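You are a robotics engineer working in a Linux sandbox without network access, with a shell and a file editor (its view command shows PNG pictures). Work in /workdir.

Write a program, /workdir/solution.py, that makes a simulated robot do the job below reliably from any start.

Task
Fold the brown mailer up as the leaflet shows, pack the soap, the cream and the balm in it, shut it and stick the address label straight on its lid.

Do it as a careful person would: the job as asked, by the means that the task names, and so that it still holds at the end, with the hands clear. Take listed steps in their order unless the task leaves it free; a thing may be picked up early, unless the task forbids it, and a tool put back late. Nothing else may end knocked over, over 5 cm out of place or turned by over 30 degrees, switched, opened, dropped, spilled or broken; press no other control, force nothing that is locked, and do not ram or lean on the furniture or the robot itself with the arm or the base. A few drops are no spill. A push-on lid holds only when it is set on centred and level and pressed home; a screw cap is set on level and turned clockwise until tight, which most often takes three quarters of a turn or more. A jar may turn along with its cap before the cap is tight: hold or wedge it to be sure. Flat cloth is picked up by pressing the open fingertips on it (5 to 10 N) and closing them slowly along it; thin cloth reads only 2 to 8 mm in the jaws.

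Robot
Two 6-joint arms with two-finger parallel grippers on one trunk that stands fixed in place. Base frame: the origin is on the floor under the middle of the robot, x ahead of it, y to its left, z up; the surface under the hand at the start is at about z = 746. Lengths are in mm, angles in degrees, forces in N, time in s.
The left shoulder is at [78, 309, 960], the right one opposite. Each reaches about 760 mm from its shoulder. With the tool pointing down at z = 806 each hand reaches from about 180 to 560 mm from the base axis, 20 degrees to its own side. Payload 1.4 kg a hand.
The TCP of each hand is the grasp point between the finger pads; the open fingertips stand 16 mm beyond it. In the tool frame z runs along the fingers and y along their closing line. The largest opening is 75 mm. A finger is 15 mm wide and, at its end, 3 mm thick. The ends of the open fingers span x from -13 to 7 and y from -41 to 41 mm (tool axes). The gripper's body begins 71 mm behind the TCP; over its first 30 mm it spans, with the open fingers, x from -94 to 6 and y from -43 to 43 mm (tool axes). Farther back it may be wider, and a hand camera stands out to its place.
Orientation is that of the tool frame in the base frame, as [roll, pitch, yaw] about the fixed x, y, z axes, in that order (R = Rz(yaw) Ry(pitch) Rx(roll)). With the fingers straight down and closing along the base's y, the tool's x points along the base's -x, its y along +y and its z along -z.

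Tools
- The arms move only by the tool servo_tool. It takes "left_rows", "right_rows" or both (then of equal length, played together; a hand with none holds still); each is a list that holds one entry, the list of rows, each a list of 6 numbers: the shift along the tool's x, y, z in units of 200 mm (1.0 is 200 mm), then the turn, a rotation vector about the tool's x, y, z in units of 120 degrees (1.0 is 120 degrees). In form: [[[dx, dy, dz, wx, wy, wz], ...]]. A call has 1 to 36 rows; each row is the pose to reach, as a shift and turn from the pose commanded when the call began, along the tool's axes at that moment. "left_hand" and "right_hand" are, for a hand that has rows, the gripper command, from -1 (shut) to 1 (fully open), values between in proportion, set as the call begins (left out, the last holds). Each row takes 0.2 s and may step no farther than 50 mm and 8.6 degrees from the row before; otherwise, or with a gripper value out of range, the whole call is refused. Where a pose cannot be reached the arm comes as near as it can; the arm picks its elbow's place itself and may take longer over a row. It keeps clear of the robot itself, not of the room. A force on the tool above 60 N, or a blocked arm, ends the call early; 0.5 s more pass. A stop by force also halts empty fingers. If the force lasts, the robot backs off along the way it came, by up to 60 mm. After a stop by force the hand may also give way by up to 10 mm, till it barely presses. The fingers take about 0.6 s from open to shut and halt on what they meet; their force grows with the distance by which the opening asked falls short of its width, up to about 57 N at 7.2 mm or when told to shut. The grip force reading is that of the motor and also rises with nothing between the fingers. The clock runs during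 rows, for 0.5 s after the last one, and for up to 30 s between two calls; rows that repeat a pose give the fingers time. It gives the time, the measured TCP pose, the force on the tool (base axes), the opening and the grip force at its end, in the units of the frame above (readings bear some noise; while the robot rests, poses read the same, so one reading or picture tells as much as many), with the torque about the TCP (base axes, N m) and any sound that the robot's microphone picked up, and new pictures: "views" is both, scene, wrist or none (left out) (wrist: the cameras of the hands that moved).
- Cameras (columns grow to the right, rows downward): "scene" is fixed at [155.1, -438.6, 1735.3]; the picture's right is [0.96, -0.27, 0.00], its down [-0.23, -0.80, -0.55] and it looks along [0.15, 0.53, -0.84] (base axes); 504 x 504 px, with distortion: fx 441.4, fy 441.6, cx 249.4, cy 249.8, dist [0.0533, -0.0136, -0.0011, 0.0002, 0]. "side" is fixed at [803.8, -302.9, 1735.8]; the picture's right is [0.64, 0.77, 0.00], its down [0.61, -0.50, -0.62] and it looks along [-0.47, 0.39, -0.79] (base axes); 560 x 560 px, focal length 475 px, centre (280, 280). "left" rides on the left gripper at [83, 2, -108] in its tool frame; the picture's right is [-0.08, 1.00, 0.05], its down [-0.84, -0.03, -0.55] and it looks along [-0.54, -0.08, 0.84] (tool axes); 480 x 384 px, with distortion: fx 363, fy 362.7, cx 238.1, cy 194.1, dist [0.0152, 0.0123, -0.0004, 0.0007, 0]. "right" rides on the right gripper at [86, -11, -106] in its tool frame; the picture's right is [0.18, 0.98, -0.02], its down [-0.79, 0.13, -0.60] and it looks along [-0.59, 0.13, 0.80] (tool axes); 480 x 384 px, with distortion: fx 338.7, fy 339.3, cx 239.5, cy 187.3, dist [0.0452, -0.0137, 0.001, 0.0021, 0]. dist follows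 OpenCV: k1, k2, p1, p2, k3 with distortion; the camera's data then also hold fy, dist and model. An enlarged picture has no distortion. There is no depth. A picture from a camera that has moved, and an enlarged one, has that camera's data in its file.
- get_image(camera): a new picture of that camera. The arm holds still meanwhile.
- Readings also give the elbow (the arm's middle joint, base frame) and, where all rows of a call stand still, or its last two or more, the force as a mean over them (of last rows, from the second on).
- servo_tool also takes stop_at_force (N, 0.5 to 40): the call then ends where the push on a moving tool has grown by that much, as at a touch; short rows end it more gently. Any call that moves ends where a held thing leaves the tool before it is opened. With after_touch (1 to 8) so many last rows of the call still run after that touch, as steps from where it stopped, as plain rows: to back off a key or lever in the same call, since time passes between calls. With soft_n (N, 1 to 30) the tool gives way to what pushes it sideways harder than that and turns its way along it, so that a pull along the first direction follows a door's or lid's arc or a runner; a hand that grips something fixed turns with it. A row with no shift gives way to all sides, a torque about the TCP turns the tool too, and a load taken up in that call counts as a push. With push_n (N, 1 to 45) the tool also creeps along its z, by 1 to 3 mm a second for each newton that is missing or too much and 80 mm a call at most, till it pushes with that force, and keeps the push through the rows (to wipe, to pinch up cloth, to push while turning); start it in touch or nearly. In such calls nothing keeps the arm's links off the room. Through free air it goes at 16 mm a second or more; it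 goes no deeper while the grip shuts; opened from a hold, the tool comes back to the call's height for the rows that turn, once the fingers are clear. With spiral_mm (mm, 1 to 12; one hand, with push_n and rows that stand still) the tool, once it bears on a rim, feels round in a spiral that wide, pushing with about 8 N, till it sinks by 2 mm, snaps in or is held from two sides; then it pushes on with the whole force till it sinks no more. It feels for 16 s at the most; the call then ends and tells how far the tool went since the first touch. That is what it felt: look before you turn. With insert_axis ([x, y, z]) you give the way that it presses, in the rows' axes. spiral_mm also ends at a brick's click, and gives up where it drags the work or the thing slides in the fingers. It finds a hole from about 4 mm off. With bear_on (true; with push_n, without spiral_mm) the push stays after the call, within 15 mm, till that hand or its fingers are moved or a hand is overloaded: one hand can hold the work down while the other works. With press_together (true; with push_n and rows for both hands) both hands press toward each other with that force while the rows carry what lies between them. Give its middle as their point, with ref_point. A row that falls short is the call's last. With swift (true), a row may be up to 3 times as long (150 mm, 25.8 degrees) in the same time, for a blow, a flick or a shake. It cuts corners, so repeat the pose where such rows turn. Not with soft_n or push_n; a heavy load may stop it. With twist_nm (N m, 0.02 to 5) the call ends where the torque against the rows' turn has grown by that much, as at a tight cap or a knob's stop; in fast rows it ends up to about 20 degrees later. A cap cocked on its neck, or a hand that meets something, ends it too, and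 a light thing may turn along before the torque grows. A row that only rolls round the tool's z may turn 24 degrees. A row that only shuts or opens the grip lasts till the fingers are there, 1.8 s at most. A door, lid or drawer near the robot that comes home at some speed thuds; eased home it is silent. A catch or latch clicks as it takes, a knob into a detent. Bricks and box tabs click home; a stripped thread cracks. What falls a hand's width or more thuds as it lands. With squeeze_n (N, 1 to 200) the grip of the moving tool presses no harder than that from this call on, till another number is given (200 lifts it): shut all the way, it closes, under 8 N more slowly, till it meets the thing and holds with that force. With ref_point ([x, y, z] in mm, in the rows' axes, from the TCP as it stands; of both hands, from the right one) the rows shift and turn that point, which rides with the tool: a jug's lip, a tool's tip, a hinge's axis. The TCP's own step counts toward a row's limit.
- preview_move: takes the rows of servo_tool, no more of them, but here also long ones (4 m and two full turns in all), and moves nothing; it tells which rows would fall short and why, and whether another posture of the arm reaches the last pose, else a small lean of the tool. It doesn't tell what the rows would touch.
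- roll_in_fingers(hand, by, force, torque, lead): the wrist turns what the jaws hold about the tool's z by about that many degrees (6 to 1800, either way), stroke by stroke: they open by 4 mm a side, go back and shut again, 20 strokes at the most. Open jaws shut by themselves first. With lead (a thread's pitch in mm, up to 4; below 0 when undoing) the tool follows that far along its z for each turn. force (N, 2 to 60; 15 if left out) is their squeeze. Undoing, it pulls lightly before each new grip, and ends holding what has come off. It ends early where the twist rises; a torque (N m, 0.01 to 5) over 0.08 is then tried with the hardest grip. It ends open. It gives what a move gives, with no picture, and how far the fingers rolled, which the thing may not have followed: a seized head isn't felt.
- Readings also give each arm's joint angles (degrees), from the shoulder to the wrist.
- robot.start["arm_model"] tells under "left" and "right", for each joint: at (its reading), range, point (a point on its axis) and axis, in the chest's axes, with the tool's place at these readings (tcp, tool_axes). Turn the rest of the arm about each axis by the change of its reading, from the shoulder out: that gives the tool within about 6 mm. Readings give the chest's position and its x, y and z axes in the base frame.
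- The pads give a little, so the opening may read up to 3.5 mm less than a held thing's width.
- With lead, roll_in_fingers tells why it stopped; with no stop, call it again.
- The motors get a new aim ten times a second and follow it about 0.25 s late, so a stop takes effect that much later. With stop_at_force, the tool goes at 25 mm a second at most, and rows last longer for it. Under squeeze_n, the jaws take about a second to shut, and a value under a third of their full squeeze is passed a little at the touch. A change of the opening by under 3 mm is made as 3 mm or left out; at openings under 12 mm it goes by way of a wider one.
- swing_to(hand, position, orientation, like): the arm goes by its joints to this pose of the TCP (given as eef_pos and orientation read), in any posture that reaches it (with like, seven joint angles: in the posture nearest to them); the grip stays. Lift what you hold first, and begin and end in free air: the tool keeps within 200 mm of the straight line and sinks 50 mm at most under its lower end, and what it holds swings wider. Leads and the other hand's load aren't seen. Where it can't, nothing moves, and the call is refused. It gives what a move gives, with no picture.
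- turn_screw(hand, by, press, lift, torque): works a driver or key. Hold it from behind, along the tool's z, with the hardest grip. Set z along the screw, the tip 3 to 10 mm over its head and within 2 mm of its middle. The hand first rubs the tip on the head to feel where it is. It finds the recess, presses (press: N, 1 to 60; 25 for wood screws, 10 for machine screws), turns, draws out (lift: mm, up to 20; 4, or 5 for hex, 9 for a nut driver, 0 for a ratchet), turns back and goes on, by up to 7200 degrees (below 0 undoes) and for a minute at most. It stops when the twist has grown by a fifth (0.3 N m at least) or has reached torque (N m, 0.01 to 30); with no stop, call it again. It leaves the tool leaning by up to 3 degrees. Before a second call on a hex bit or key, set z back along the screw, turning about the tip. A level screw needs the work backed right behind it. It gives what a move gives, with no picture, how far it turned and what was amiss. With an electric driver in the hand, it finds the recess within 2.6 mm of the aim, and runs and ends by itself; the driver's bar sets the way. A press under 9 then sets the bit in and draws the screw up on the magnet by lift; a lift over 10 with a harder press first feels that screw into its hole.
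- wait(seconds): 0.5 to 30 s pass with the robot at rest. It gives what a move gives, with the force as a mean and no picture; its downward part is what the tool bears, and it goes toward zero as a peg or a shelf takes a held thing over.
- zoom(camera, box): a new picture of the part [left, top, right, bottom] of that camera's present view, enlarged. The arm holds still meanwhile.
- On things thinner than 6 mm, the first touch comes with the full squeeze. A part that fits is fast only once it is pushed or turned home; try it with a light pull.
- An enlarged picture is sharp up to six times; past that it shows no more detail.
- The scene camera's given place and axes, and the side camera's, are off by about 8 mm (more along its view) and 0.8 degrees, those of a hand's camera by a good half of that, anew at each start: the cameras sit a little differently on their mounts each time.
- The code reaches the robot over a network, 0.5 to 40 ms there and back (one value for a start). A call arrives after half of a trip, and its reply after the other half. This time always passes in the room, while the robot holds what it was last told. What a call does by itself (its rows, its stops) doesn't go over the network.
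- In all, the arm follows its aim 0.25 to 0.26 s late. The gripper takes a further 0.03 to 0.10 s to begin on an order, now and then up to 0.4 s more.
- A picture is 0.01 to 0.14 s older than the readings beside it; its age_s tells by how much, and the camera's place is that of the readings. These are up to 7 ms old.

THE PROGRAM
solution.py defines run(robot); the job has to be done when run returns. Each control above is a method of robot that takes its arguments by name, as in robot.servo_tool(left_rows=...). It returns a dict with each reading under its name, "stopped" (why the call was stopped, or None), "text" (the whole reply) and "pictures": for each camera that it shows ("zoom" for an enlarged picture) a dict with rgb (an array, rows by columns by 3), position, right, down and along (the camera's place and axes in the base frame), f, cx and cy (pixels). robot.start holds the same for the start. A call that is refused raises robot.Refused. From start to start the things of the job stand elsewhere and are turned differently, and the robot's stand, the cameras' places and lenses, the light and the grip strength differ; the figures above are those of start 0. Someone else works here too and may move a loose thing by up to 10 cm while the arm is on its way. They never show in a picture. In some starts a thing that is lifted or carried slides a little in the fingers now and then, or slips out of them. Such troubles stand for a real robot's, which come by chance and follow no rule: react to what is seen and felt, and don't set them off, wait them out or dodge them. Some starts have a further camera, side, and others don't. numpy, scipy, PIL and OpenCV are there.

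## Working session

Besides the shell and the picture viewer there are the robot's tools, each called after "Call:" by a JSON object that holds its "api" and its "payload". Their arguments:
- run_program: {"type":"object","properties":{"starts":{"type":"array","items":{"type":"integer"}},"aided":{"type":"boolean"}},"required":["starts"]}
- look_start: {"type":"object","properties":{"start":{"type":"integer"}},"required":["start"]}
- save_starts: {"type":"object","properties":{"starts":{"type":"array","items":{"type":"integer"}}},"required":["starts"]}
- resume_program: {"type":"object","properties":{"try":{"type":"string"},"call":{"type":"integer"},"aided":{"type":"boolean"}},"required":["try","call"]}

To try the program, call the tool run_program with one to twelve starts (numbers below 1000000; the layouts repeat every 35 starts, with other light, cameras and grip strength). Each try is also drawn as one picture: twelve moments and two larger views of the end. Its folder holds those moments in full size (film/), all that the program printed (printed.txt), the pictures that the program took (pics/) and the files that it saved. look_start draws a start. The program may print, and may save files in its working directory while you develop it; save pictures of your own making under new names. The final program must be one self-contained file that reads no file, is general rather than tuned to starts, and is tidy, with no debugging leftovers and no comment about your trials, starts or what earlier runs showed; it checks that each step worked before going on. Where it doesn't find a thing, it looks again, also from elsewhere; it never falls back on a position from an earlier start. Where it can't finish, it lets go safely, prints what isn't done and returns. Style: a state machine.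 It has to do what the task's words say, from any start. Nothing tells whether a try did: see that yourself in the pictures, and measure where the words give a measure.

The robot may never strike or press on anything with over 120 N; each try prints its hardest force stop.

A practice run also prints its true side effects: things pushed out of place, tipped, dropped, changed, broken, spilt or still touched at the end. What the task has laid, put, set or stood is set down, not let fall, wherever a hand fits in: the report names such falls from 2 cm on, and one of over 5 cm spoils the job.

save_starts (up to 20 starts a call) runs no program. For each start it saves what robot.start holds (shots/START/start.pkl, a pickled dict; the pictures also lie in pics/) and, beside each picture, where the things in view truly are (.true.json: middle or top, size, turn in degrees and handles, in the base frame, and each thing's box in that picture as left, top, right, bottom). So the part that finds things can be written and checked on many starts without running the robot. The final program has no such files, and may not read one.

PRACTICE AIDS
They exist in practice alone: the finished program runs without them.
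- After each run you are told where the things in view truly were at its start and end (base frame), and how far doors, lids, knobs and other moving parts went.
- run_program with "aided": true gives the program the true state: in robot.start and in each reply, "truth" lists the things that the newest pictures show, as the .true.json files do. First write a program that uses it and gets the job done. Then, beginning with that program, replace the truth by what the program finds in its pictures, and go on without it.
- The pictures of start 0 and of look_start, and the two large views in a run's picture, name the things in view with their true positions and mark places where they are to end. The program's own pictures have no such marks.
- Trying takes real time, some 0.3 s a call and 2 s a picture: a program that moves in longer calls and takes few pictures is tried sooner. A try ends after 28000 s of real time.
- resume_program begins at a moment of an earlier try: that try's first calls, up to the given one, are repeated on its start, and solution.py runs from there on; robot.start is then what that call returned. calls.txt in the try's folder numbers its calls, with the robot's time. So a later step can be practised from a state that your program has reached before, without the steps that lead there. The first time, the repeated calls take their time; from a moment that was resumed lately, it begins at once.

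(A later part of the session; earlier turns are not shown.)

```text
truly, at the end (base frame, mm): brown mailer middle [436.0, -1.0, 742.0], turned -92.0 degrees; soap middle [427.0, -6.0, 770.0], turned -91.0 degrees; brown mailer inside top [440.0, -1.0, 744.0], turned -92.0 degrees; cream middle [454.0, 30.0, 753.0], turned -93.0 degrees; balm middle [413.0, -11.0, 753.0], turned -91.0 degrees; address label middle [435.0, -4.0, 806.0], turned -91.0 degrees; teal t-shirt middle [413.0, -530.0, 778.0], its own corners (two of the hem, then the upper outer ends) [[412.0, -609.0, 742.0], [401.0, -536.0, 742.0], [506.0, -481.0, 742.0], [330.0, -583.0, 742.0]], the middle of its top edge [426.0, -446.0, 746.0], 19% lying open; label feeder middle [511.0, -326.0, 778.0], turned -74.0 degrees; left drawer of the table middle [432.0, 367.0, 646.0], slid to 58.3 (shut 0.0, open 310.0); brown mailer left wall top middle [438.0, 94.0, 806.0], turned to 81.8 degrees (shut 90.0, open 0.0); brown mailer left front ear middle [407.0, 95.0, 772.0], turned to 89.5 degrees (shut 90.0, open 0.0); brown mailer right wall top middle [433.0, -96.0, 806.0], turned to 80.7 degrees (shut 90.0, open 0.0); brown mailer right front ear middle [402.0, -95.0, 772.0], turned to 89.5 degrees (shut 90.0, open 0.0); brown mailer left outer wall middle [439.0, 97.0, 774.0], turned to 89.6 degrees (shut 90.0, open 0.0); brown mailer left inner wall middle [438.0, 90.0, 775.0], turned to 97.5 degrees (shut 90.0, open 0.0); brown mailer right outer wall middle [433.0, -100.0, 774.0], turned to 89.6 degrees (shut 90.0, open 0.0)
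truly, parts that move: brown mailer front wall turns from 90 (shut) to 0 (open) degrees: 0 at the start, -0.1 to 148.2 on the way, 89.7 at the end; brown mailer right front ear turns from 90 (shut) to 0 (open) degrees: -0 at the start, -27.6 to 165.4 on the way, 89.5 at the end; brown mailer left front ear turns from 90 (shut) to 0 (open) degrees: -0 at the start, -27.6 to 165.6 on the way, 89.5 at the end; brown mailer right outer wall turns from 90 (shut) to 0 (open) degrees: -0 at the start, -0 to 90.6 on the way, 89.6 at the end; brown mailer right wall top turns from 90 (shut) to 0 (open) degrees: 0 at the start, 0 to 98.7 on the way, 80.7 at the end; brown mailer right inner wall turns from 90 (shut) to 0 (open) degrees: 0 at the start, -0.3 to 109.2 on the way, 98.5 at the end; brown mailer left outer wall turns from 90 (shut) to 0 (open) degrees: -0 at the start, -0 to 90.6 on the way, 89.6 at the end; brown mailer back wall turns from 90 (shut) to 0 (open) degrees: -0 at the start, -0.3 to 146.5 on the way, 90.7 at the end
The mailer is packed, shut and labelled.

start 244: the program ran to its end; ended at 1230 s after 665 calls; force stops 0; side effects: none; picture: runs/100_start244/film.png
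truly, at the start (base frame, mm): brown mailer middle [398.0, 51.0, 761.0], turned -93.0 degrees; soap middle [479.0, 597.0, 775.0], turned 122.0 degrees; brown mailer inside top [402.0, 51.0, 762.0], turned -93.0 degrees; cream middle [458.0, 499.0, 775.0], turned 165.0 degrees; balm middle [408.0, 432.0, 774.0], turned 120.0 degrees; address label middle [387.0, -275.0, 835.0], turned -69.0 degrees; teal t-shirt middle [352.0, -493.0, 796.0], its own corners (two of the hem, then the upper outer ends) [[351.0, -572.0, 761.0], [340.0, -499.0, 761.0], [445.0, -444.0, 761.0], [269.0, -546.0, 761.0]], the middle of its top edge [365.0, -409.0, 764.0], 19% lying open; label feeder middle [411.0, -266.0, 797.0], turned -69.0 degrees; brown mailer right inner wall middle [387.0, -148.0, 761.0], turned to 0.0 degrees (shut 90.0, open 0.0); washcloth middle [561.0, -455.0, 781.0], its own corners [[550.0, -503.0, 762.0], [622.0, -415.0, 762.0], [526.0, -434.0, 799.0], [467.0, -524.0, 762.0]], 28% lying open; brown mailer right wall top middle [389.0, -114.0, 761.0], turned to 0.0 degrees (shut 90.0, open 0.0); order board middle [459.0, 514.0, 762.0], turned -29.0 degrees; brown mailer right outer wall middle [391.0, -79.0, 761.0], turned to -0.0 degrees (shut 90.0, open 0.0); brown mailer right front ear middle [305.0, -64.0, 761.0], turned to -0.0 degrees (shut 90.0, open 0.0); right drawer of the table middle [429.0, -197.0, 665.0], slid to 0.0 (shut 0.0, open 310.0); brown mailer right back ear middle [478.0, -73.0, 761.0], turned to 0.0 degrees (shut 90.0, open 0.0)
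truly, at the end (base frame, mm): brown mailer middle [404.0, 17.0, 761.0], turned -91.0 degrees; soap middle [398.0, 20.0, 791.0], turned -91.0 degrees; brown mailer inside top [408.0, 17.0, 762.0], turned -91.0 degrees; cream middle [420.0, 21.0, 772.0], turned 89.0 degrees; balm middle [384.0, 19.0, 772.0], turned 89.0 degrees; address label middle [407.0, 19.0, 824.0], turned -89.0 degrees; teal t-shirt middle [352.0, -493.0, 796.0], its own corners (two of the hem, then the upper outer ends) [[351.0, -572.0, 761.0], [340.0, -499.0, 761.0], [445.0, -444.0, 761.0], [269.0, -546.0, 761.0]], the middle of its top edge [365.0, -409.0, 764.0], 19% lying open; label feeder middle [411.0, -266.0, 797.0], turned -69.0 degrees; order board middle [459.0, 513.0, 762.0], turned -29.0 degrees; left drawer of the table middle [430.0, 403.0, 665.0], slid to 0.0 (shut 0.0, open 310.0); washcloth middle [561.0, -455.0, 781.0], its own corners [[550.0, -503.0, 762.0], [622.0, -415.0, 762.0], [526.0, -434.0, 799.0], [467.0, -524.0, 762.0]], 28% lying open; brown mailer left wall top middle [406.0, 112.0, 825.0], turned to 77.1 degrees (shut 90.0, open 0.0); brown mailer left front ear middle [374.0, 113.0, 791.0], turned to 89.5 degrees (shut 90.0, open 0.0); brown mailer left outer wall middle [406.0, 116.0, 793.0], turned to 89.7 degrees (shut 90.0, open 0.0); brown mailer left inner wall middle [406.0, 109.0, 795.0], turned to 102.1 degrees (shut 90.0, open 0.0); brown mailer left lid wing middle [407.0, 102.0, 799.0], turned to 95.7 degrees (shut 90.0, open 0.0)
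truly, parts that move: brown mailer right inner wall turns from 90 (shut) to 0 (open) degrees: 0 at the start, 0 to 110.3 on the way, 99.5 at the end; brown mailer right wall top turns from 90 (shut) to 0 (open) degrees: 0 at the start, -0.4 to 98.7 on the way, 79.8 at the end; brown mailer right outer wall turns from 90 (shut) to 0 (open) degrees: -0 at the start, -0.5 to 90.6 on the way, 89.6 at the end; brown mailer right front ear turns from 90 (shut) to 0 (open) degrees: -0 at the start, -28.1 to 162.1 on the way, 89.5 at the end; right drawer of the table slides from 0 (shut) to 310 (open) mm: 0 at the start, 0 to 0 on the way, 0 at the end; brown mailer right back ear turns from 90 (shut) to 0 (open) degrees: 0 at the start, -35.6 to 165.5 on the way, 89.5 at the end; brown mailer left inner wall turns from 90 (shut) to 0 (open) degrees: 0 at the start, 0 to 114.2 on the way, 102.1 at the end; brown mailer left front ear turns from 90 (shut) to 0 (open) degrees: -0 at the start, -28.1 to 162.7 on the way, 89.5 at the end
roll left: the tabs of the left wall did not click home
The mailer is packed, shut and labelled.

start 245: the program ran to its end; ended at 1237 s after 663 calls; force stops 0; side effects: none; picture: runs/100_start245/film.png
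truly, at the start (base frame, mm): brown mailer middle [387.0, 97.0, 747.0], turned -80.0 degrees; soap middle [457.0, 540.0, 761.0], turned -94.0 degrees; brown mailer inside top [391.0, 98.0, 748.0], turned -80.0 degrees; cream middle [343.0, 519.0, 761.0], turned -121.0 degrees; balm middle [268.0, 531.0, 761.0], turned -90.0 degrees; address label middle [344.0, -276.0, 821.0], turned -88.0 degrees; label feeder middle [370.0, -275.0, 783.0], turned -88.0 degrees; teal t-shirt middle [353.0, -516.0, 782.0], its own corners (two of the hem, then the upper outer ends) [[357.0, -595.0, 747.0], [341.0, -522.0, 747.0], [442.0, -460.0, 747.0], [274.0, -575.0, 747.0]], the middle of its top edge [360.0, -431.0, 750.0], 19% lying open; brown mailer left inner wall middle [351.0, 293.0, 747.0], turned to 0.0 degrees (shut 90.0, open 0.0); brown mailer left wall top middle [357.0, 260.0, 747.0], turned to 0.0 degrees (shut 90.0, open 0.0); order board middle [351.0, 542.0, 749.0], turned -92.0 degrees; brown mailer left front ear middle [280.0, 200.0, 747.0], turned to -0.0 degrees (shut 90.0, open 0.0); brown mailer left outer wall middle [364.0, 225.0, 747.0], turned to -0.0 degrees (shut 90.0, open 0.0); left drawer of the table middle [328.0, 381.0, 651.0], slid to 40.7 (shut 0.0, open 310.0); brown mailer left back ear middle [451.0, 231.0, 747.0], turned to 0.0 degrees (shut 90.0, open 0.0); washcloth middle [559.0, -463.0, 767.0], its own corners [[551.0, -512.0, 748.0], [616.0, -420.0, 748.0], [523.0, -445.0, 785.0], [470.0, -539.0, 748.0]], 28% lying open
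truly, at the end (base frame, mm): brown mailer middle [397.0, 18.0, 747.0], turned -89.0 degrees; soap middle [387.0, 15.0, 777.0], turned 90.0 degrees; brown mailer inside top [401.0, 18.0, 748.0], turned -89.0 degrees; cream middle [412.0, 17.0, 758.0], turned 91.0 degrees; balm middle [374.0, 19.0, 758.0], turned 90.0 degrees; address label middle [395.0, 19.0, 810.0], turned -88.0 degrees; teal t-shirt middle [353.0, -516.0, 782.0], its own corners (two of the hem, then the upper outer ends) [[357.0, -595.0, 747.0], [341.0, -522.0, 747.0], [442.0, -460.0, 747.0], [274.0, -575.0, 747.0]], the middle of its top edge [360.0, -431.0, 750.0], 19% lying open; order board middle [351.0, 542.0, 749.0], turned -92.0 degrees; label feeder middle [370.0, -275.0, 783.0], turned -88.0 degrees; left drawer of the table middle [328.0, 381.0, 651.0], slid to 40.7 (shut 0.0, open 310.0); brown mailer left wall top middle [395.0, 113.0, 811.0], turned to 76.5 degrees (shut 90.0, open 0.0); washcloth middle [559.0, -463.0, 767.0], its own corners [[551.0, -512.0, 748.0], [616.0, -420.0, 748.0], [523.0, -445.0, 785.0], [470.0, -539.0, 748.0]], 28% lying open; brown mailer left front ear middle [364.0, 113.0, 778.0], turned to 89.5 degrees (shut 90.0, open 0.0); brown mailer left outer wall middle [395.0, 116.0, 779.0], turned to 89.7 degrees (shut 90.0, open 0.0); brown mailer left inner wall middle [395.0, 109.0, 781.0], turned to 102.7 degrees (shut 90.0, open 0.0); brown mailer left lid wing middle [396.0, 103.0, 785.0], turned to 94.6 degrees (shut 90.0, open 0.0)
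truly, parts that move: brown mailer left inner wall turns from 90 (shut) to 0 (open) degrees: 0 at the start, 0 to 113.9 on the way, 102.7 at the end; brown mailer left wall top turns from 90 (shut) to 0 (open) degrees: 0 at the start, 0 to 80.1 on the way, 76.5 at the end; brown mailer left front ear turns from 90 (shut) to 0 (open) degrees: -0 at the start, -28.5 to 163.6 on the way, 89.5 at the end; brown mailer left outer wall turns from 90 (shut) to 0 (open) degrees: -0 at the start, -0 to 90.5 on the way, 89.7 at the end; left drawer of the table slides from 0 (shut) to 310 (open) mm: 40.7 at the start, 40.7 to 40.7 on the way, 40.7 at the end; brown mailer left back ear turns from 90 (shut) to 0 (open) degrees: 0 at the start, -28.4 to 156.4 on the way, 89.5 at the end; brown mailer right inner wall turns from 90 (shut) to 0 (open) degrees: 0 at the start, 0 to 108.4 on the way, 99.2 at the end; brown mailer right outer wall turns from 90 (shut) to 0 (open) degrees: -0 at the start, -0.7 to 90.6 on the way, 89.6 at the end
roll left: a move of the left hand ended early
The mailer is packed, shut and labelled.

start 246: the program ran to its end; ended at 1152 s after 600 calls; force stops 0; side effects: none; picture: runs/100_start246/film.png
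truly, at the start (base frame, mm): brown mailer middle [385.0, 10.0, 761.0], turned -110.0 degrees; soap middle [546.0, 473.0, 775.0], turned 94.0 degrees; brown mailer inside top [389.0, 9.0, 763.0], turned -110.0 degrees; cream middle [470.0, 420.0, 776.0], turned 135.0 degrees; balm middle [429.0, 330.0, 774.0], turned -53.0 degrees; address label middle [335.0, -360.0, 835.0], turned -123.0 degrees; label feeder middle [356.0, -374.0, 797.0], turned -123.0 degrees; teal t-shirt middle [269.0, -564.0, 797.0], its own corners (two of the hem, then the upper outer ends) [[259.0, -642.0, 761.0], [257.0, -568.0, 761.0], [368.0, -526.0, 761.0], [181.0, -607.0, 761.0]], the middle of its top edge [292.0, -482.0, 765.0], 19% lying open; brown mailer left inner wall middle [452.0, 198.0, 761.0], turned to 0.0 degrees (shut 90.0, open 0.0); brown mailer left front ear middle [344.0, 152.0, 761.0], turned to -0.0 degrees (shut 90.0, open 0.0); order board middle [483.0, 401.0, 763.0], turned -32.0 degrees; brown mailer left wall top middle [441.0, 166.0, 761.0], turned to 0.0 degrees (shut 90.0, open 0.0); brown mailer left outer wall middle [429.0, 133.0, 761.0], turned to -0.0 degrees (shut 90.0, open 0.0); washcloth middle [481.0, -550.0, 781.0], its own corners [[465.0, -596.0, 763.0], [546.0, -518.0, 763.0], [449.0, -526.0, 799.0], [380.0, -608.0, 763.0]], 28% lying open; brown mailer right inner wall middle [318.0, -177.0, 761.0], turned to 0.0 degrees (shut 90.0, open 0.0); left drawer of the table middle [408.0, 322.0, 665.0], slid to 42.9 (shut 0.0, open 310.0)
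truly, at the end (base frame, mm): brown mailer middle [404.0, 16.0, 761.0], turned -89.0 degrees; soap middle [393.0, 17.0, 790.0], turned -80.0 degrees; brown mailer inside top [408.0, 16.0, 763.0], turned -89.0 degrees; cream middle [414.0, 20.0, 772.0], turned 96.0 degrees; balm middle [377.0, 18.0, 771.0], turned -86.0 degrees; address label middle [407.0, 15.0, 824.0], turned -90.0 degrees; label feeder middle [356.0, -374.0, 797.0], turned -123.0 degrees; teal t-shirt middle [269.0, -564.0, 797.0], its own corners (two of the hem, then the upper outer ends) [[259.0, -642.0, 761.0], [257.0, -568.0, 761.0], [368.0, -526.0, 761.0], [181.0, -607.0, 761.0]], the middle of its top edge [292.0, -482.0, 765.0], 19% lying open; order board middle [483.0, 401.0, 763.0], turned -32.0 degrees; washcloth middle [481.0, -550.0, 781.0], its own corners [[465.0, -596.0, 763.0], [546.0, -518.0, 763.0], [449.0, -526.0, 799.0], [380.0, -608.0, 763.0]], 28% lying open; left drawer of the table middle [408.0, 322.0, 665.0], slid to 42.9 (shut 0.0, open 310.0); brown mailer left wall top middle [403.0, 111.0, 825.0], turned to 82.9 degrees (shut 90.0, open 0.0); brown mailer left front ear middle [371.0, 110.0, 792.0], turned to 89.5 degrees (shut 90.0, open 0.0); brown mailer left outer wall middle [403.0, 114.0, 793.0], turned to 89.6 degrees (shut 90.0, open 0.0); brown mailer left inner wall middle [403.0, 107.0, 794.0], turned to 96.4 degrees (shut 90.0, open 0.0); brown mailer left lid wing middle [404.0, 100.0, 799.0], turned to 95.1 degrees (shut 90.0, open 0.0)
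truly, parts that move: brown mailer left inner wall turns from 90 (shut) to 0 (open) degrees: 0 at the start, 0 to 107.2 on the way, 96.4 at the end; brown mailer left front ear turns from 90 (shut) to 0 (open) degrees: -0 at the start, -43.5 to 162.2 on the way, 89.5 at the end; brown mailer left wall top turns from 90 (shut) to 0 (open) degrees: 0 at the start, 0 to 98.8 on the way, 82.9 at the end; brown mailer left outer wall turns from 90 (shut) to 0 (open) degrees: -0 at the start, -0 to 90.6 on the way, 89.6 at the end; brown mailer right inner wall turns from 90 (shut) to 0 (open) degrees: 0 at the start, 0 to 106.9 on the way, 97.5 at the end; left drawer of the table slides from 0 (shut) to 310 (open) mm: 42.9 at the start, 42.9 to 42.9 on the way, 42.9 at the end; brown mailer right wall top turns from 90 (shut) to 0 (open) degrees: 0 at the start, -0.4 to 98.9 on the way, 81.8 at the end; brown mailer right outer wall turns from 90 (shut) to 0 (open) degrees: -0 at the start, -1.1 to 90.5 on the way, 89.6 at the end
The mailer is packed, shut and labelled.

start 247: the program ran to its end; ended at 1109 s after 591 calls; force stops 0; side effects: none; picture: runs/100_start247/film.png
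truly, at the start (base frame, mm): brown mailer middle [380.0, -148.0, 744.0], turned -97.0 degrees; soap middle [348.0, 273.0, 757.0], turned -18.0 degrees; brown mailer inside top [384.0, -149.0, 745.0], turned -97.0 degrees; cream middle [348.0, 353.0, 757.0], turned -179.0 degrees; balm middle [349.0, 443.0, 757.0], turned 119.0 degrees; address label middle [342.0, -487.0, 817.0], turned -81.0 degrees; brown mailer front wall middle [293.0, -137.0, 744.0], turned to 0.0 degrees (shut 90.0, open 0.0); brown mailer right front ear middle [279.0, -256.0, 744.0], turned to -0.0 degrees (shut 90.0, open 0.0); brown mailer left front ear middle [310.0, -18.0, 744.0], turned to -0.0 degrees (shut 90.0, open 0.0); brown mailer right outer wall middle [364.0, -277.0, 744.0], turned to -0.0 degrees (shut 90.0, open 0.0); brown mailer left outer wall middle [397.0, -19.0, 744.0], turned to -0.0 degrees (shut 90.0, open 0.0); brown mailer back wall middle [468.0, -160.0, 744.0], turned to -0.0 degrees (shut 90.0, open 0.0); brown mailer right wall top middle [360.0, -312.0, 744.0], turned to 0.0 degrees (shut 90.0, open 0.0); brown mailer left wall top middle [401.0, 15.0, 744.0], turned to 0.0 degrees (shut 90.0, open 0.0); brown mailer right back ear middle [451.0, -278.0, 744.0], turned to 0.0 degrees (shut 90.0, open 0.0); brown mailer left back ear middle [481.0, -40.0, 744.0], turned to 0.0 degrees (shut 90.0, open 0.0)
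truly, at the end (base frame, mm): brown mailer middle [415.0, 18.0, 744.0], turned -65.0 degrees; soap middle [401.0, 11.0, 772.0], turned -65.0 degrees; brown mailer inside top [419.0, 20.0, 745.0], turned -65.0 degrees; cream middle [429.0, 23.0, 754.0], turned 111.0 degrees; balm middle [391.0, 10.0, 754.0], turned 114.0 degrees; address label middle [419.0, 18.0, 806.0], turned -65.0 degrees; label feeder middle [367.0, -482.0, 780.0], turned -81.0 degrees; order board middle [355.0, 381.0, 745.0], turned 172.0 degrees; teal t-shirt middle [321.0, -681.0, 779.0], its own corners (two of the hem, then the upper outer ends) [[317.0, -761.0, 744.0], [309.0, -687.0, 744.0], [416.0, -636.0, 743.0], [236.0, -732.0, 743.0]], the middle of its top edge [338.0, -598.0, 747.0], 19% lying open; right drawer of the table middle [356.0, -386.0, 647.0], slid to 53.8 (shut 0.0, open 310.0); brown mailer left wall top middle [375.0, 104.0, 807.0], turned to 81.6 degrees (shut 90.0, open 0.0); brown mailer left outer wall middle [373.0, 107.0, 776.0], turned to 89.6 degrees (shut 90.0, open 0.0); brown mailer left back ear middle [403.0, 117.0, 774.0], turned to 89.5 degrees (shut 90.0, open 0.0); brown mailer left inner wall middle [376.0, 100.0, 777.0], turned to 97.6 degrees (shut 90.0, open 0.0); brown mailer left front ear middle [346.0, 90.0, 774.0], turned to 89.5 degrees (shut 90.0, open 0.0); brown mailer left lid wing middle [380.0, 95.0, 781.0], turned to 94.4 degrees (shut 90.0, open 0.0)
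truly, parts that move: brown mailer front wall turns from 90 (shut) to 0 (open) degrees: 0 at the start, 0 to 147.2 on the way, 89.5 at the end; brown mailer right front ear turns from 90 (shut) to 0 (open) degrees: -0 at the start, -22.2 to 164.7 on the way, 89.7 at the end; brown mailer left front ear turns from 90 (shut) to 0 (open) degrees: -0 at the start, -22.2 to 165.3 on the way, 89.5 at the end; brown mailer right outer wall turns from 90 (shut) to 0 (open) degrees: -0 at the start, -1 to 90.5 on the way, 89.6 at the end; brown mailer left outer wall turns from 90 (shut) to 0 (open) degrees: -0 at the start, -0 to 90.6 on the way, 89.6 at the end; brown mailer back wall turns from 90 (shut) to 0 (open) degrees: -0 at the start, -0.3 to 147 on the way, 90.9 at the end; brown mailer right wall top turns from 90 (shut) to 0 (open) degrees: 0 at the start, 0 to 98.9 on the way, 81.7 at the end; brown mailer left wall top turns from 90 (shut) to 0 (open) degrees: 0 at the start, 0 to 98.8 on the way, 81.6 at the end
The mailer is packed, shut and labelled.

start 248: the program ran to its end; ended at 1220 s after 655 calls; force stops 0; side effects: none; picture: runs/100_start248/film.png
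truly, at the start (base frame, mm): brown mailer middle [370.0, 119.0, 749.0], turned -74.0 degrees; soap middle [392.0, 554.0, 762.0], turned -123.0 degrees; brown mailer inside top [374.0, 120.0, 750.0], turned -74.0 degrees; cream middle [493.0, 547.0, 762.0], turned 41.0 degrees; balm middle [569.0, 532.0, 762.0], turned -106.0 degrees; address label middle [410.0, -227.0, 823.0], turned -120.0 degrees; brown mailer right front ear middle [319.0, -21.0, 749.0], turned to -0.0 degrees (shut 90.0, open 0.0); brown mailer front wall middle [285.0, 95.0, 749.0], turned to 0.0 degrees (shut 90.0, open 0.0); brown mailer right outer wall middle [405.0, -6.0, 749.0], turned to -0.0 degrees (shut 90.0, open 0.0); brown mailer right wall top middle [415.0, -40.0, 749.0], turned to 0.0 degrees (shut 90.0, open 0.0); brown mailer right inner wall middle [424.0, -73.0, 749.0], turned to 0.0 degrees (shut 90.0, open 0.0); brown mailer left front ear middle [254.0, 210.0, 749.0], turned to -0.0 degrees (shut 90.0, open 0.0); brown mailer right back ear middle [486.0, 27.0, 749.0], turned to 0.0 degrees (shut 90.0, open 0.0); brown mailer back wall middle [455.0, 143.0, 749.0], turned to -0.0 degrees (shut 90.0, open 0.0); brown mailer left outer wall middle [334.0, 244.0, 749.0], turned to -0.0 degrees (shut 90.0, open 0.0); brown mailer left wall top middle [325.0, 277.0, 749.0], turned to 0.0 degrees (shut 90.0, open 0.0)
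truly, at the end (base frame, mm): brown mailer middle [432.0, 48.0, 749.0], turned -88.0 degrees; soap middle [426.0, 46.0, 777.0], turned 92.0 degrees; brown mailer inside top [436.0, 48.0, 750.0], turned -88.0 degrees; cream middle [448.0, 48.0, 759.0], turned -89.0 degrees; balm middle [411.0, 46.0, 760.0], turned 91.0 degrees; address label middle [433.0, 49.0, 811.0], turned -88.0 degrees; teal t-shirt middle [400.0, -487.0, 784.0], its own corners (two of the hem, then the upper outer ends) [[401.0, -566.0, 749.0], [388.0, -493.0, 749.0], [491.0, -435.0, 749.0], [319.0, -543.0, 749.0]], the middle of its top edge [410.0, -403.0, 752.0], 19% lying open; label feeder middle [432.0, -240.0, 785.0], turned -120.0 degrees; order board middle [497.0, 535.0, 750.0], turned 73.0 degrees; brown mailer left wall top middle [429.0, 143.0, 813.0], turned to 79.6 degrees (shut 90.0, open 0.0); brown mailer left front ear middle [397.0, 142.0, 779.0], turned to 89.5 degrees (shut 90.0, open 0.0); brown mailer left outer wall middle [429.0, 146.0, 781.0], turned to 89.6 degrees (shut 90.0, open 0.0); brown mailer left inner wall middle [429.0, 139.0, 782.0], turned to 99.6 degrees (shut 90.0, open 0.0); brown mailer left lid wing middle [430.0, 133.0, 786.0], turned to 93.5 degrees (shut 90.0, open 0.0); washcloth middle [608.0, -442.0, 769.0], its own corners [[598.0, -490.0, 750.0], [667.0, -401.0, 750.0], [572.0, -423.0, 787.0], [516.0, -515.0, 750.0]], 28% lying open; brown mailer left back ear middle [460.0, 144.0, 779.0], turned to 89.5 degrees (shut 90.0, open 0.0)
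truly, parts that move: brown mailer right front ear turns from 90 (shut) to 0 (open) degrees: -0 at the start, -31.7 to 163.7 on the way, 89.5 at the end; brown mailer front wall turns from 90 (shut) to 0 (open) degrees: 0 at the start, 0 to 149.5 on the way, 89.4 at the end; brown mailer right outer wall turns from 90 (shut) to 0 (open) degrees: -0 at the start, -0.5 to 90.6 on the way, 89.6 at the end; brown mailer right wall top turns from 90 (shut) to 0 (open) degrees: 0 at the start, -0.4 to 98.9 on the way, 80.7 at the end; brown mailer right inner wall turns from 90 (shut) to 0 (open) degrees: 0 at the start, 0 to 110.7 on the way, 98.6 at the end; brown mailer left front ear turns from 90 (shut) to 0 (open) degrees: -0 at the start, -31.7 to 162.7 on the way, 89.5 at the end; brown mailer right back ear turns from 90 (shut) to 0 (open) degrees: 0 at the start, -29 to 167.2 on the way, 89.5 at the end; brown mailer back wall turns from 90 (shut) to 0 (open) degrees: -0 at the start, -0.3 to 148.7 on the way, 91 at the end
stow soap: the soap has slipped out of the fingers
The mailer is packed, shut and labelled.

start 249: the program ran to its end; ended at 1098 s after 577 calls; force stops 0; side effects: none; picture: runs/100_start249/film.png
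truly, at the start (base frame, mm): brown mailer middle [452.0, 7.0, 757.0], turned -65.0 degrees; soap middle [457.0, 474.0, 770.0], turned -50.0 degrees; brown mailer inside top [455.0, 9.0, 759.0], turned -65.0 degrees; cream middle [523.0, 418.0, 771.0], turned 68.0 degrees; balm middle [593.0, 383.0, 771.0], turned -37.0 degrees; address label middle [390.0, -364.0, 831.0], turned -80.0 degrees; label feeder middle [415.0, -360.0, 793.0], turned -80.0 degrees; teal t-shirt middle [290.0, -569.0, 793.0], its own corners (two of the hem, then the upper outer ends) [[280.0, -648.0, 757.0], [278.0, -574.0, 757.0], [388.0, -531.0, 757.0], [202.0, -613.0, 757.0]], the middle of its top edge [312.0, -487.0, 761.0], 19% lying open; washcloth middle [502.0, -554.0, 777.0], its own corners [[486.0, -600.0, 759.0], [566.0, -521.0, 759.0], [470.0, -530.0, 795.0], [401.0, -613.0, 758.0]], 28% lying open; brown mailer right front ear middle [424.0, -138.0, 757.0], turned to -0.0 degrees (shut 90.0, open 0.0); order board middle [529.0, 434.0, 759.0], turned 61.0 degrees; brown mailer right inner wall middle [536.0, -173.0, 757.0], turned to 0.0 degrees (shut 90.0, open 0.0); brown mailer right wall top middle [522.0, -142.0, 757.0], turned to 0.0 degrees (shut 90.0, open 0.0); brown mailer left inner wall middle [367.0, 187.0, 757.0], turned to 0.0 degrees (shut 90.0, open 0.0); brown mailer right outer wall middle [507.0, -111.0, 757.0], turned to -0.0 degrees (shut 90.0, open 0.0); brown mailer front wall middle [372.0, -30.0, 757.0], turned to 0.0 degrees (shut 90.0, open 0.0)
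truly, at the end (base frame, mm): brown mailer middle [395.0, 20.0, 757.0], turned -95.0 degrees; soap middle [388.0, 19.0, 786.0], turned -94.0 degrees; brown mailer inside top [399.0, 19.0, 759.0], turned -95.0 degrees; cream middle [410.0, 14.0, 768.0], turned -94.0 degrees; balm middle [371.0, 20.0, 768.0], turned -94.0 degrees; address label middle [397.0, 18.0, 820.0], turned -95.0 degrees; teal t-shirt middle [290.0, -569.0, 793.0], its own corners (two of the hem, then the upper outer ends) [[280.0, -648.0, 757.0], [278.0, -574.0, 757.0], [388.0, -531.0, 757.0], [202.0, -613.0, 757.0]], the middle of its top edge [312.0, -487.0, 761.0], 19% lying open; label feeder middle [415.0, -360.0, 793.0], turned -80.0 degrees; washcloth middle [502.0, -554.0, 777.0], its own corners [[486.0, -600.0, 759.0], [566.0, -521.0, 759.0], [470.0, -530.0, 795.0], [401.0, -613.0, 758.0]], 28% lying open; order board middle [529.0, 434.0, 759.0], turned 61.0 degrees; brown mailer left wall top middle [403.0, 115.0, 821.0], turned to 80.1 degrees (shut 90.0, open 0.0); brown mailer left front ear middle [372.0, 117.0, 788.0], turned to 89.5 degrees (shut 90.0, open 0.0); brown mailer left outer wall middle [404.0, 118.0, 789.0], turned to 89.6 degrees (shut 90.0, open 0.0); brown mailer left inner wall middle [403.0, 111.0, 790.0], turned to 99.1 degrees (shut 90.0, open 0.0); left drawer of the table middle [466.0, 313.0, 661.0], slid to 0.0 (shut 0.0, open 310.0); brown mailer left lid wing middle [404.0, 105.0, 795.0], turned to 92.9 degrees (shut 90.0, open 0.0)
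truly, parts that move: brown mailer right front ear turns from 90 (shut) to 0 (open) degrees: -0 at the start, -49.5 to 166.6 on the way, 89.5 at the end; brown mailer right inner wall turns from 90 (shut) to 0 (open) degrees: 0 at the start, -0.3 to 110.7 on the way, 99.3 at the end; brown mailer right wall top turns from 90 (shut) to 0 (open) degrees: 0 at the start, 0 to 98.7 on the way, 79.9 at the end; brown mailer left inner wall turns from 90 (shut) to 0 (open) degrees: 0 at the start, 0 to 109.1 on the way, 99.1 at the end; brown mailer right outer wall turns from 90 (shut) to 0 (open) degrees: -0 at the start, -0.6 to 90.6 on the way, 89.6 at the end; brown mailer front wall turns from 90 (shut) to 0 (open) degrees: 0 at the start, 0 to 153.9 on the way, 89.3 at the end; brown mailer left wall top turns from 90 (shut) to 0 (open) degrees: 0 at the start, 0 to 98.7 on the way, 80.1 at the end; left drawer of the table slides from 0 (shut) to 310 (open) mm: 0 at the start, 0 to 0 on the way, 0 at the end
pick balm: the balm has been moved
The mailer is packed, shut and labelled.
```

```bash
cd /workdir; ls runs/100_start238 runs/100_start238/film; ls runs/100_start238/pics | tail -12; cat tools/sheet.py; tail -5 runs/100_start238/calls.txt | cut -c1-200
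```

```text
runs/100_start238:
calls.txt
film
film.png
pics
printed.txt
solution.py

runs/100_start238/film:
00_0s.png
01_37s.png
02_89s.png
03_135s.png
04_191s.png
05_302s.png
06_418s.png
07_646s.png
08_764s.png
09_895s.png
10_1105s.png
11_1238s.png
678_left.json
678_left.png
692_right.json
692_right.png
706_right.json
706_right.png
707_zoom.json
707_zoom.png
708_zoom.json
708_zoom.png
710_right.json
710_right.png
import pickle,json,numpy as np,cv2,sys
from PIL import Image
def sheet(ims,cols,path,scale=1):
    h=max(i.shape[0] for i in ims); w=max(i.shape[1] for i in ims)
    rows=(len(ims)+cols-1)//cols
    S=np.zeros((rows*h,cols*w,3),np.uint8)
    for k,i in enumerate(ims):
        S[(k//cols)*h:(k//cols)*h+i.shape[0],(k%cols)*w:(k%cols)*w+i.shape[1]]=i
    if scale!=1: S=cv2.resize(S,None,fx=scale,fy=scale,interpolation=cv2.INTER_AREA if scale<1 else cv2.INTER_CUBIC)
    Image.fromarray(S).save(path)
651 1231.8 s get_image
652 1233.2 s servo_tool
653 1234.2 s servo_tool
654 1235.5 s servo_tool
655 1238.5 s servo_tool
```

View /workdir/runs/100_start248/film.png

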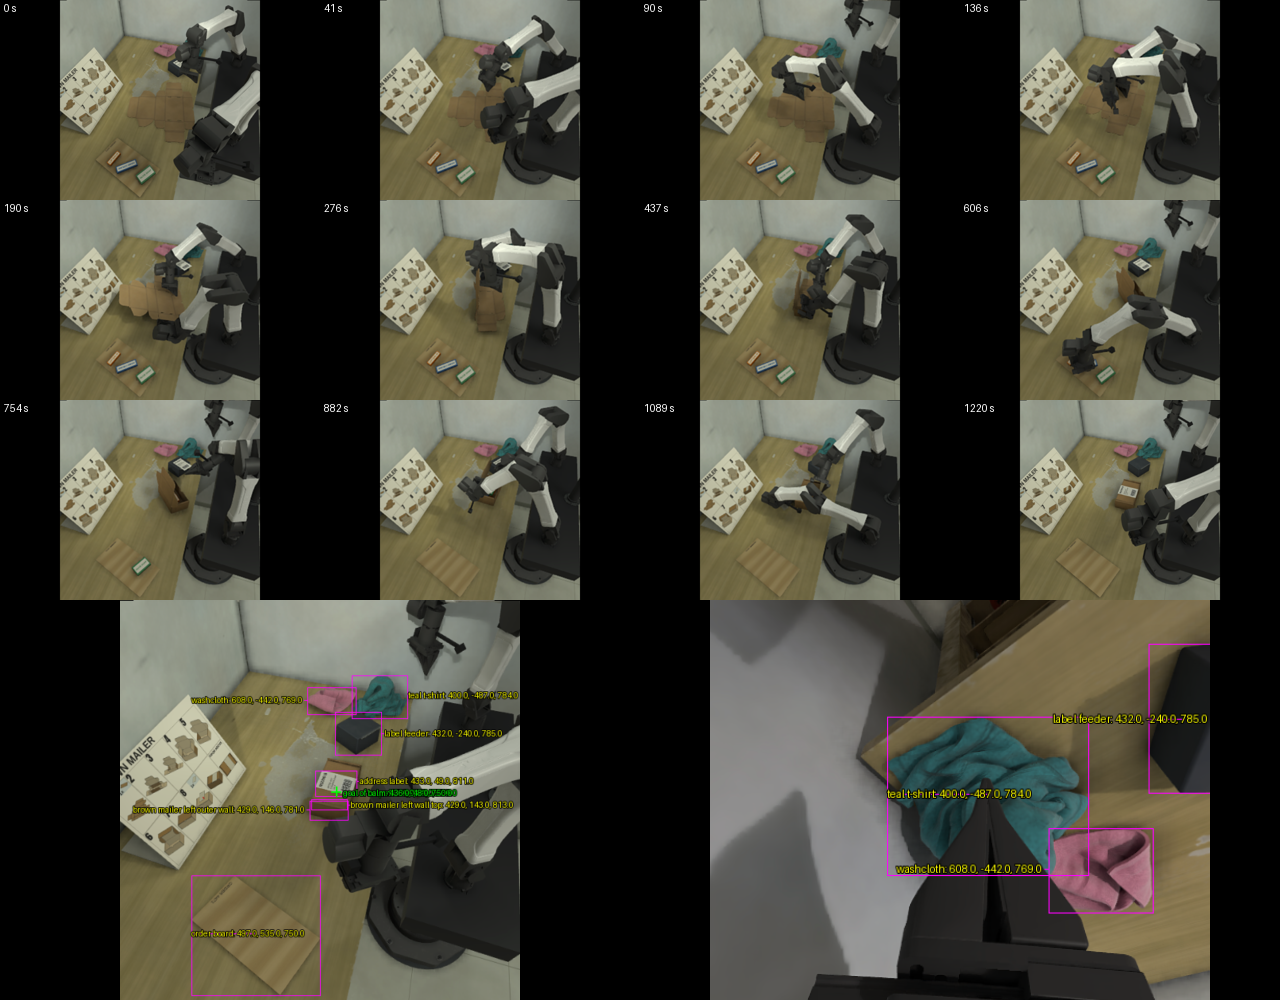

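```bash
cd /workdir && cat > tools/ends.py <<'EOF'
"""ends.py RUNPREFIX: last wrist picture and last zoom of each try"""
import sys,glob,cv2,numpy as np
sys.path.insert(0,'/workdir/tools')
from sheet import sheet
from PIL import Image
for kind,out in (('right','a'),('zoom','b')):
    ims=[]
    for r in sorted(glob.glob('/workdir/runs/'+sys.argv[1]+'*')):
        im=np.array(Image.open(sorted(glob.glob(f'{r}/pics/*_{kind}.png'))[-1]).convert('RGB'))
        im=cv2.resize((255*np.clip(im/np.percentile(im,99.7),0,1)**.8).astype(np.uint8),None,fx=380/im.shape[1],fy=380/im.shape[1],interpolation=cv2.INTER_AREA)
        cv2.putText(im,r.split('start')[1],(4,18),0,.6,(255,0,0),2); ims.append(im)
    sheet(ims,4,f'/workdir/view/{out}.png')
EOF
python3 tools/ends.py 100
```

```text
(no output)
```

View /workdir/view/a.png

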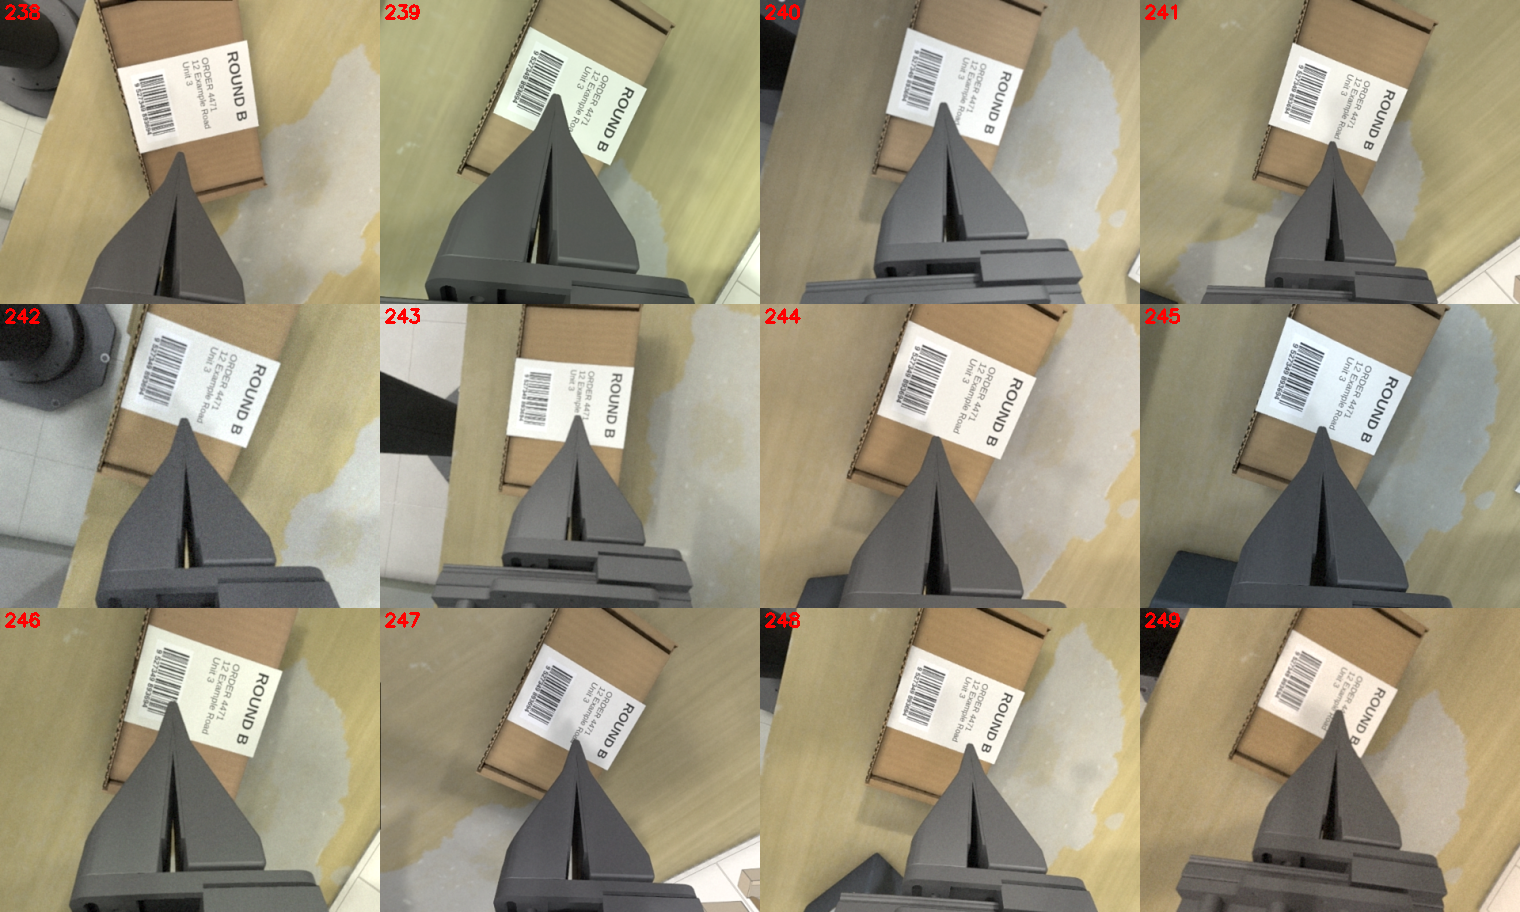

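View /workdir/view/b.png

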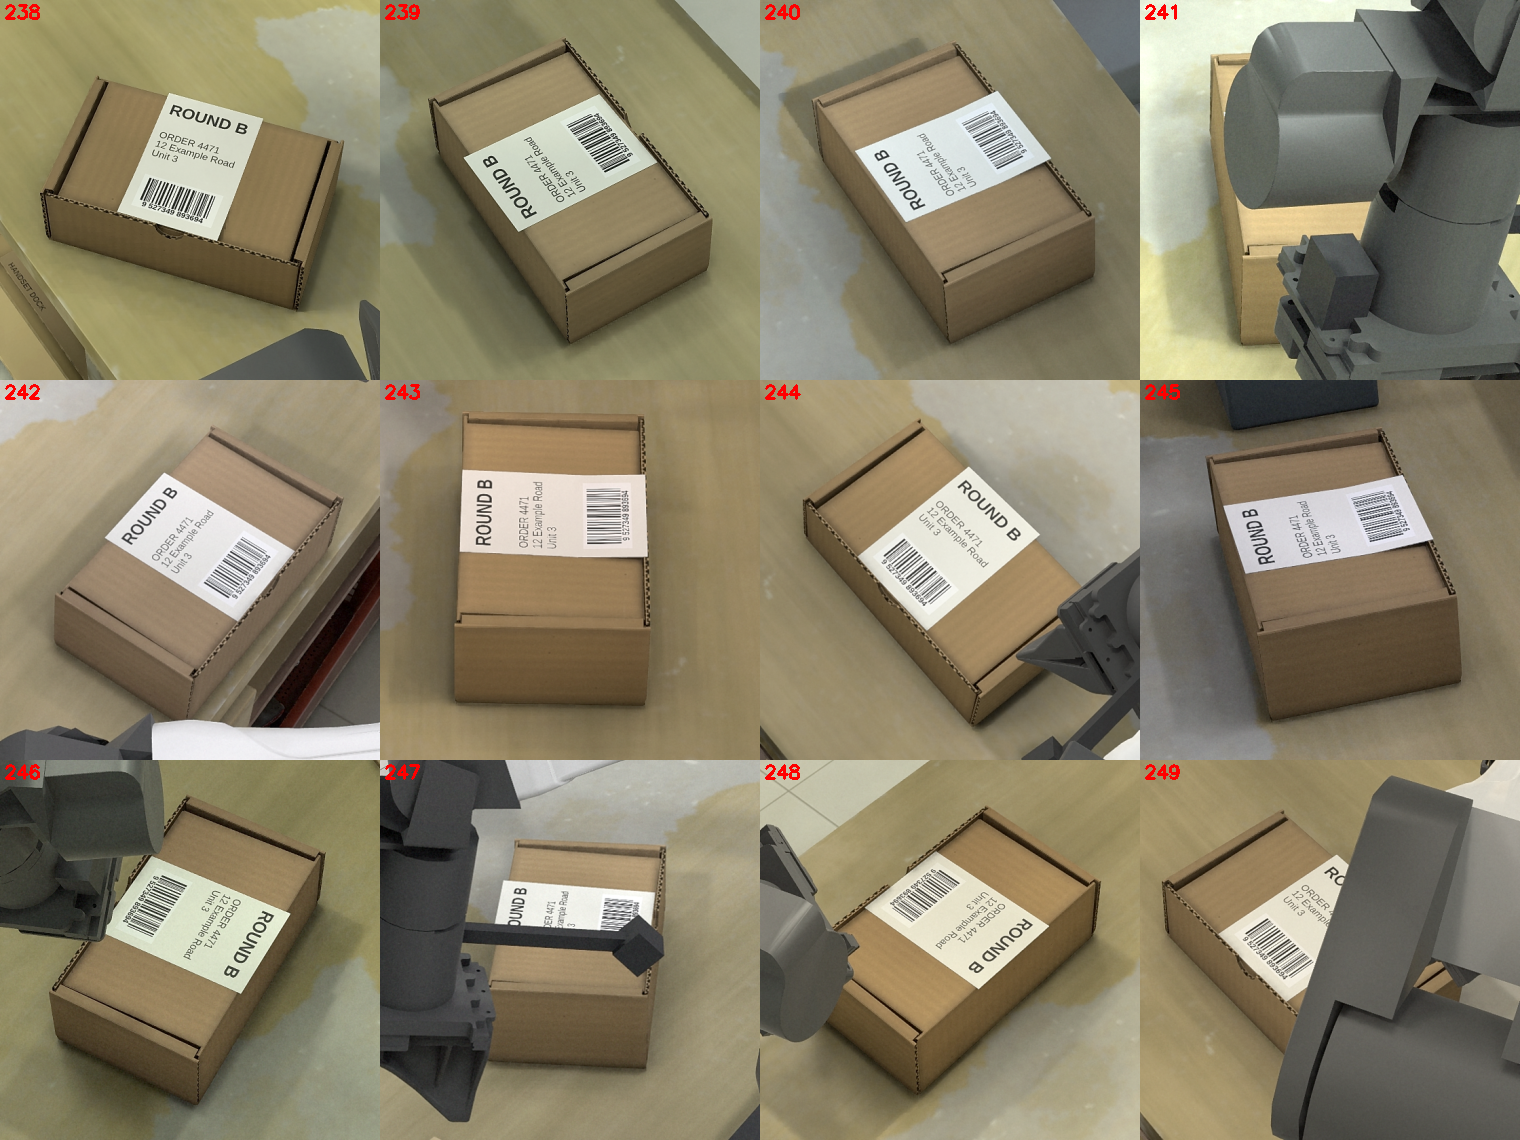

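```bash
cd /workdir && cmp solution.py final_100.py && echo same && wc -l solution.py && grep -n -i -E "open\(|imwrite|pickle|truth|np\.save|start [0-9]|trial|earlier run" solution.py | head -20; sed -n 1,60p solution.py
```

```text
same
3146 solution.py
3100:    def state_reopen(self):
import math
import re
from collections import Counter, namedtuple

import cv2
import numpy as np
from scipy import ndimage
from scipy.optimize import least_squares
from scipy.spatial.transform import Rotation

HANDS = ("left", "right")
JOINTS = [0, 1, 3, 4, 5, 6]
EX, EY, EZ = np.eye(3)
DOWN = np.diag([-1.0, 1.0, -1.0])


# ---------------------------------------------------------------- geometry

def vec(*a):
    return np.array(a, float)


def unit(v):
    return v / np.linalg.norm(v, axis=-1, keepdims=True)


def rot(axis, deg):
    x, y, z = axis
    k = np.array([[0, -z, y], [z, 0, -x], [-y, x, 0]], float)
    a = math.radians(deg)
    return np.eye(3) + math.sin(a) * k + (1 - math.cos(a)) * (k @ k)


def rotvec(w):
    n = math.sqrt(w[0] ** 2 + w[1] ** 2 + w[2] ** 2)
    return rot(np.asarray(w) / n, n) if n > 1e-12 else np.eye(3)


def logrot(r):
    return Rotation.from_matrix(r).as_rotvec(degrees=True)


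def frame(r=None, p=None):
    t = np.eye(4)
    if r is not None:
        t[:3, :3] = r
    if p is not None:
        t[:3, 3] = p
    return t


def inv(t):
    return frame(t[:3, :3].T, -t[:3, :3].T @ t[:3, 3])


def apply(t, pts):
    return np.asarray(pts, float) @ t[:3, :3].T + t[:3, 3]


def hinge(point, axis, deg):
```

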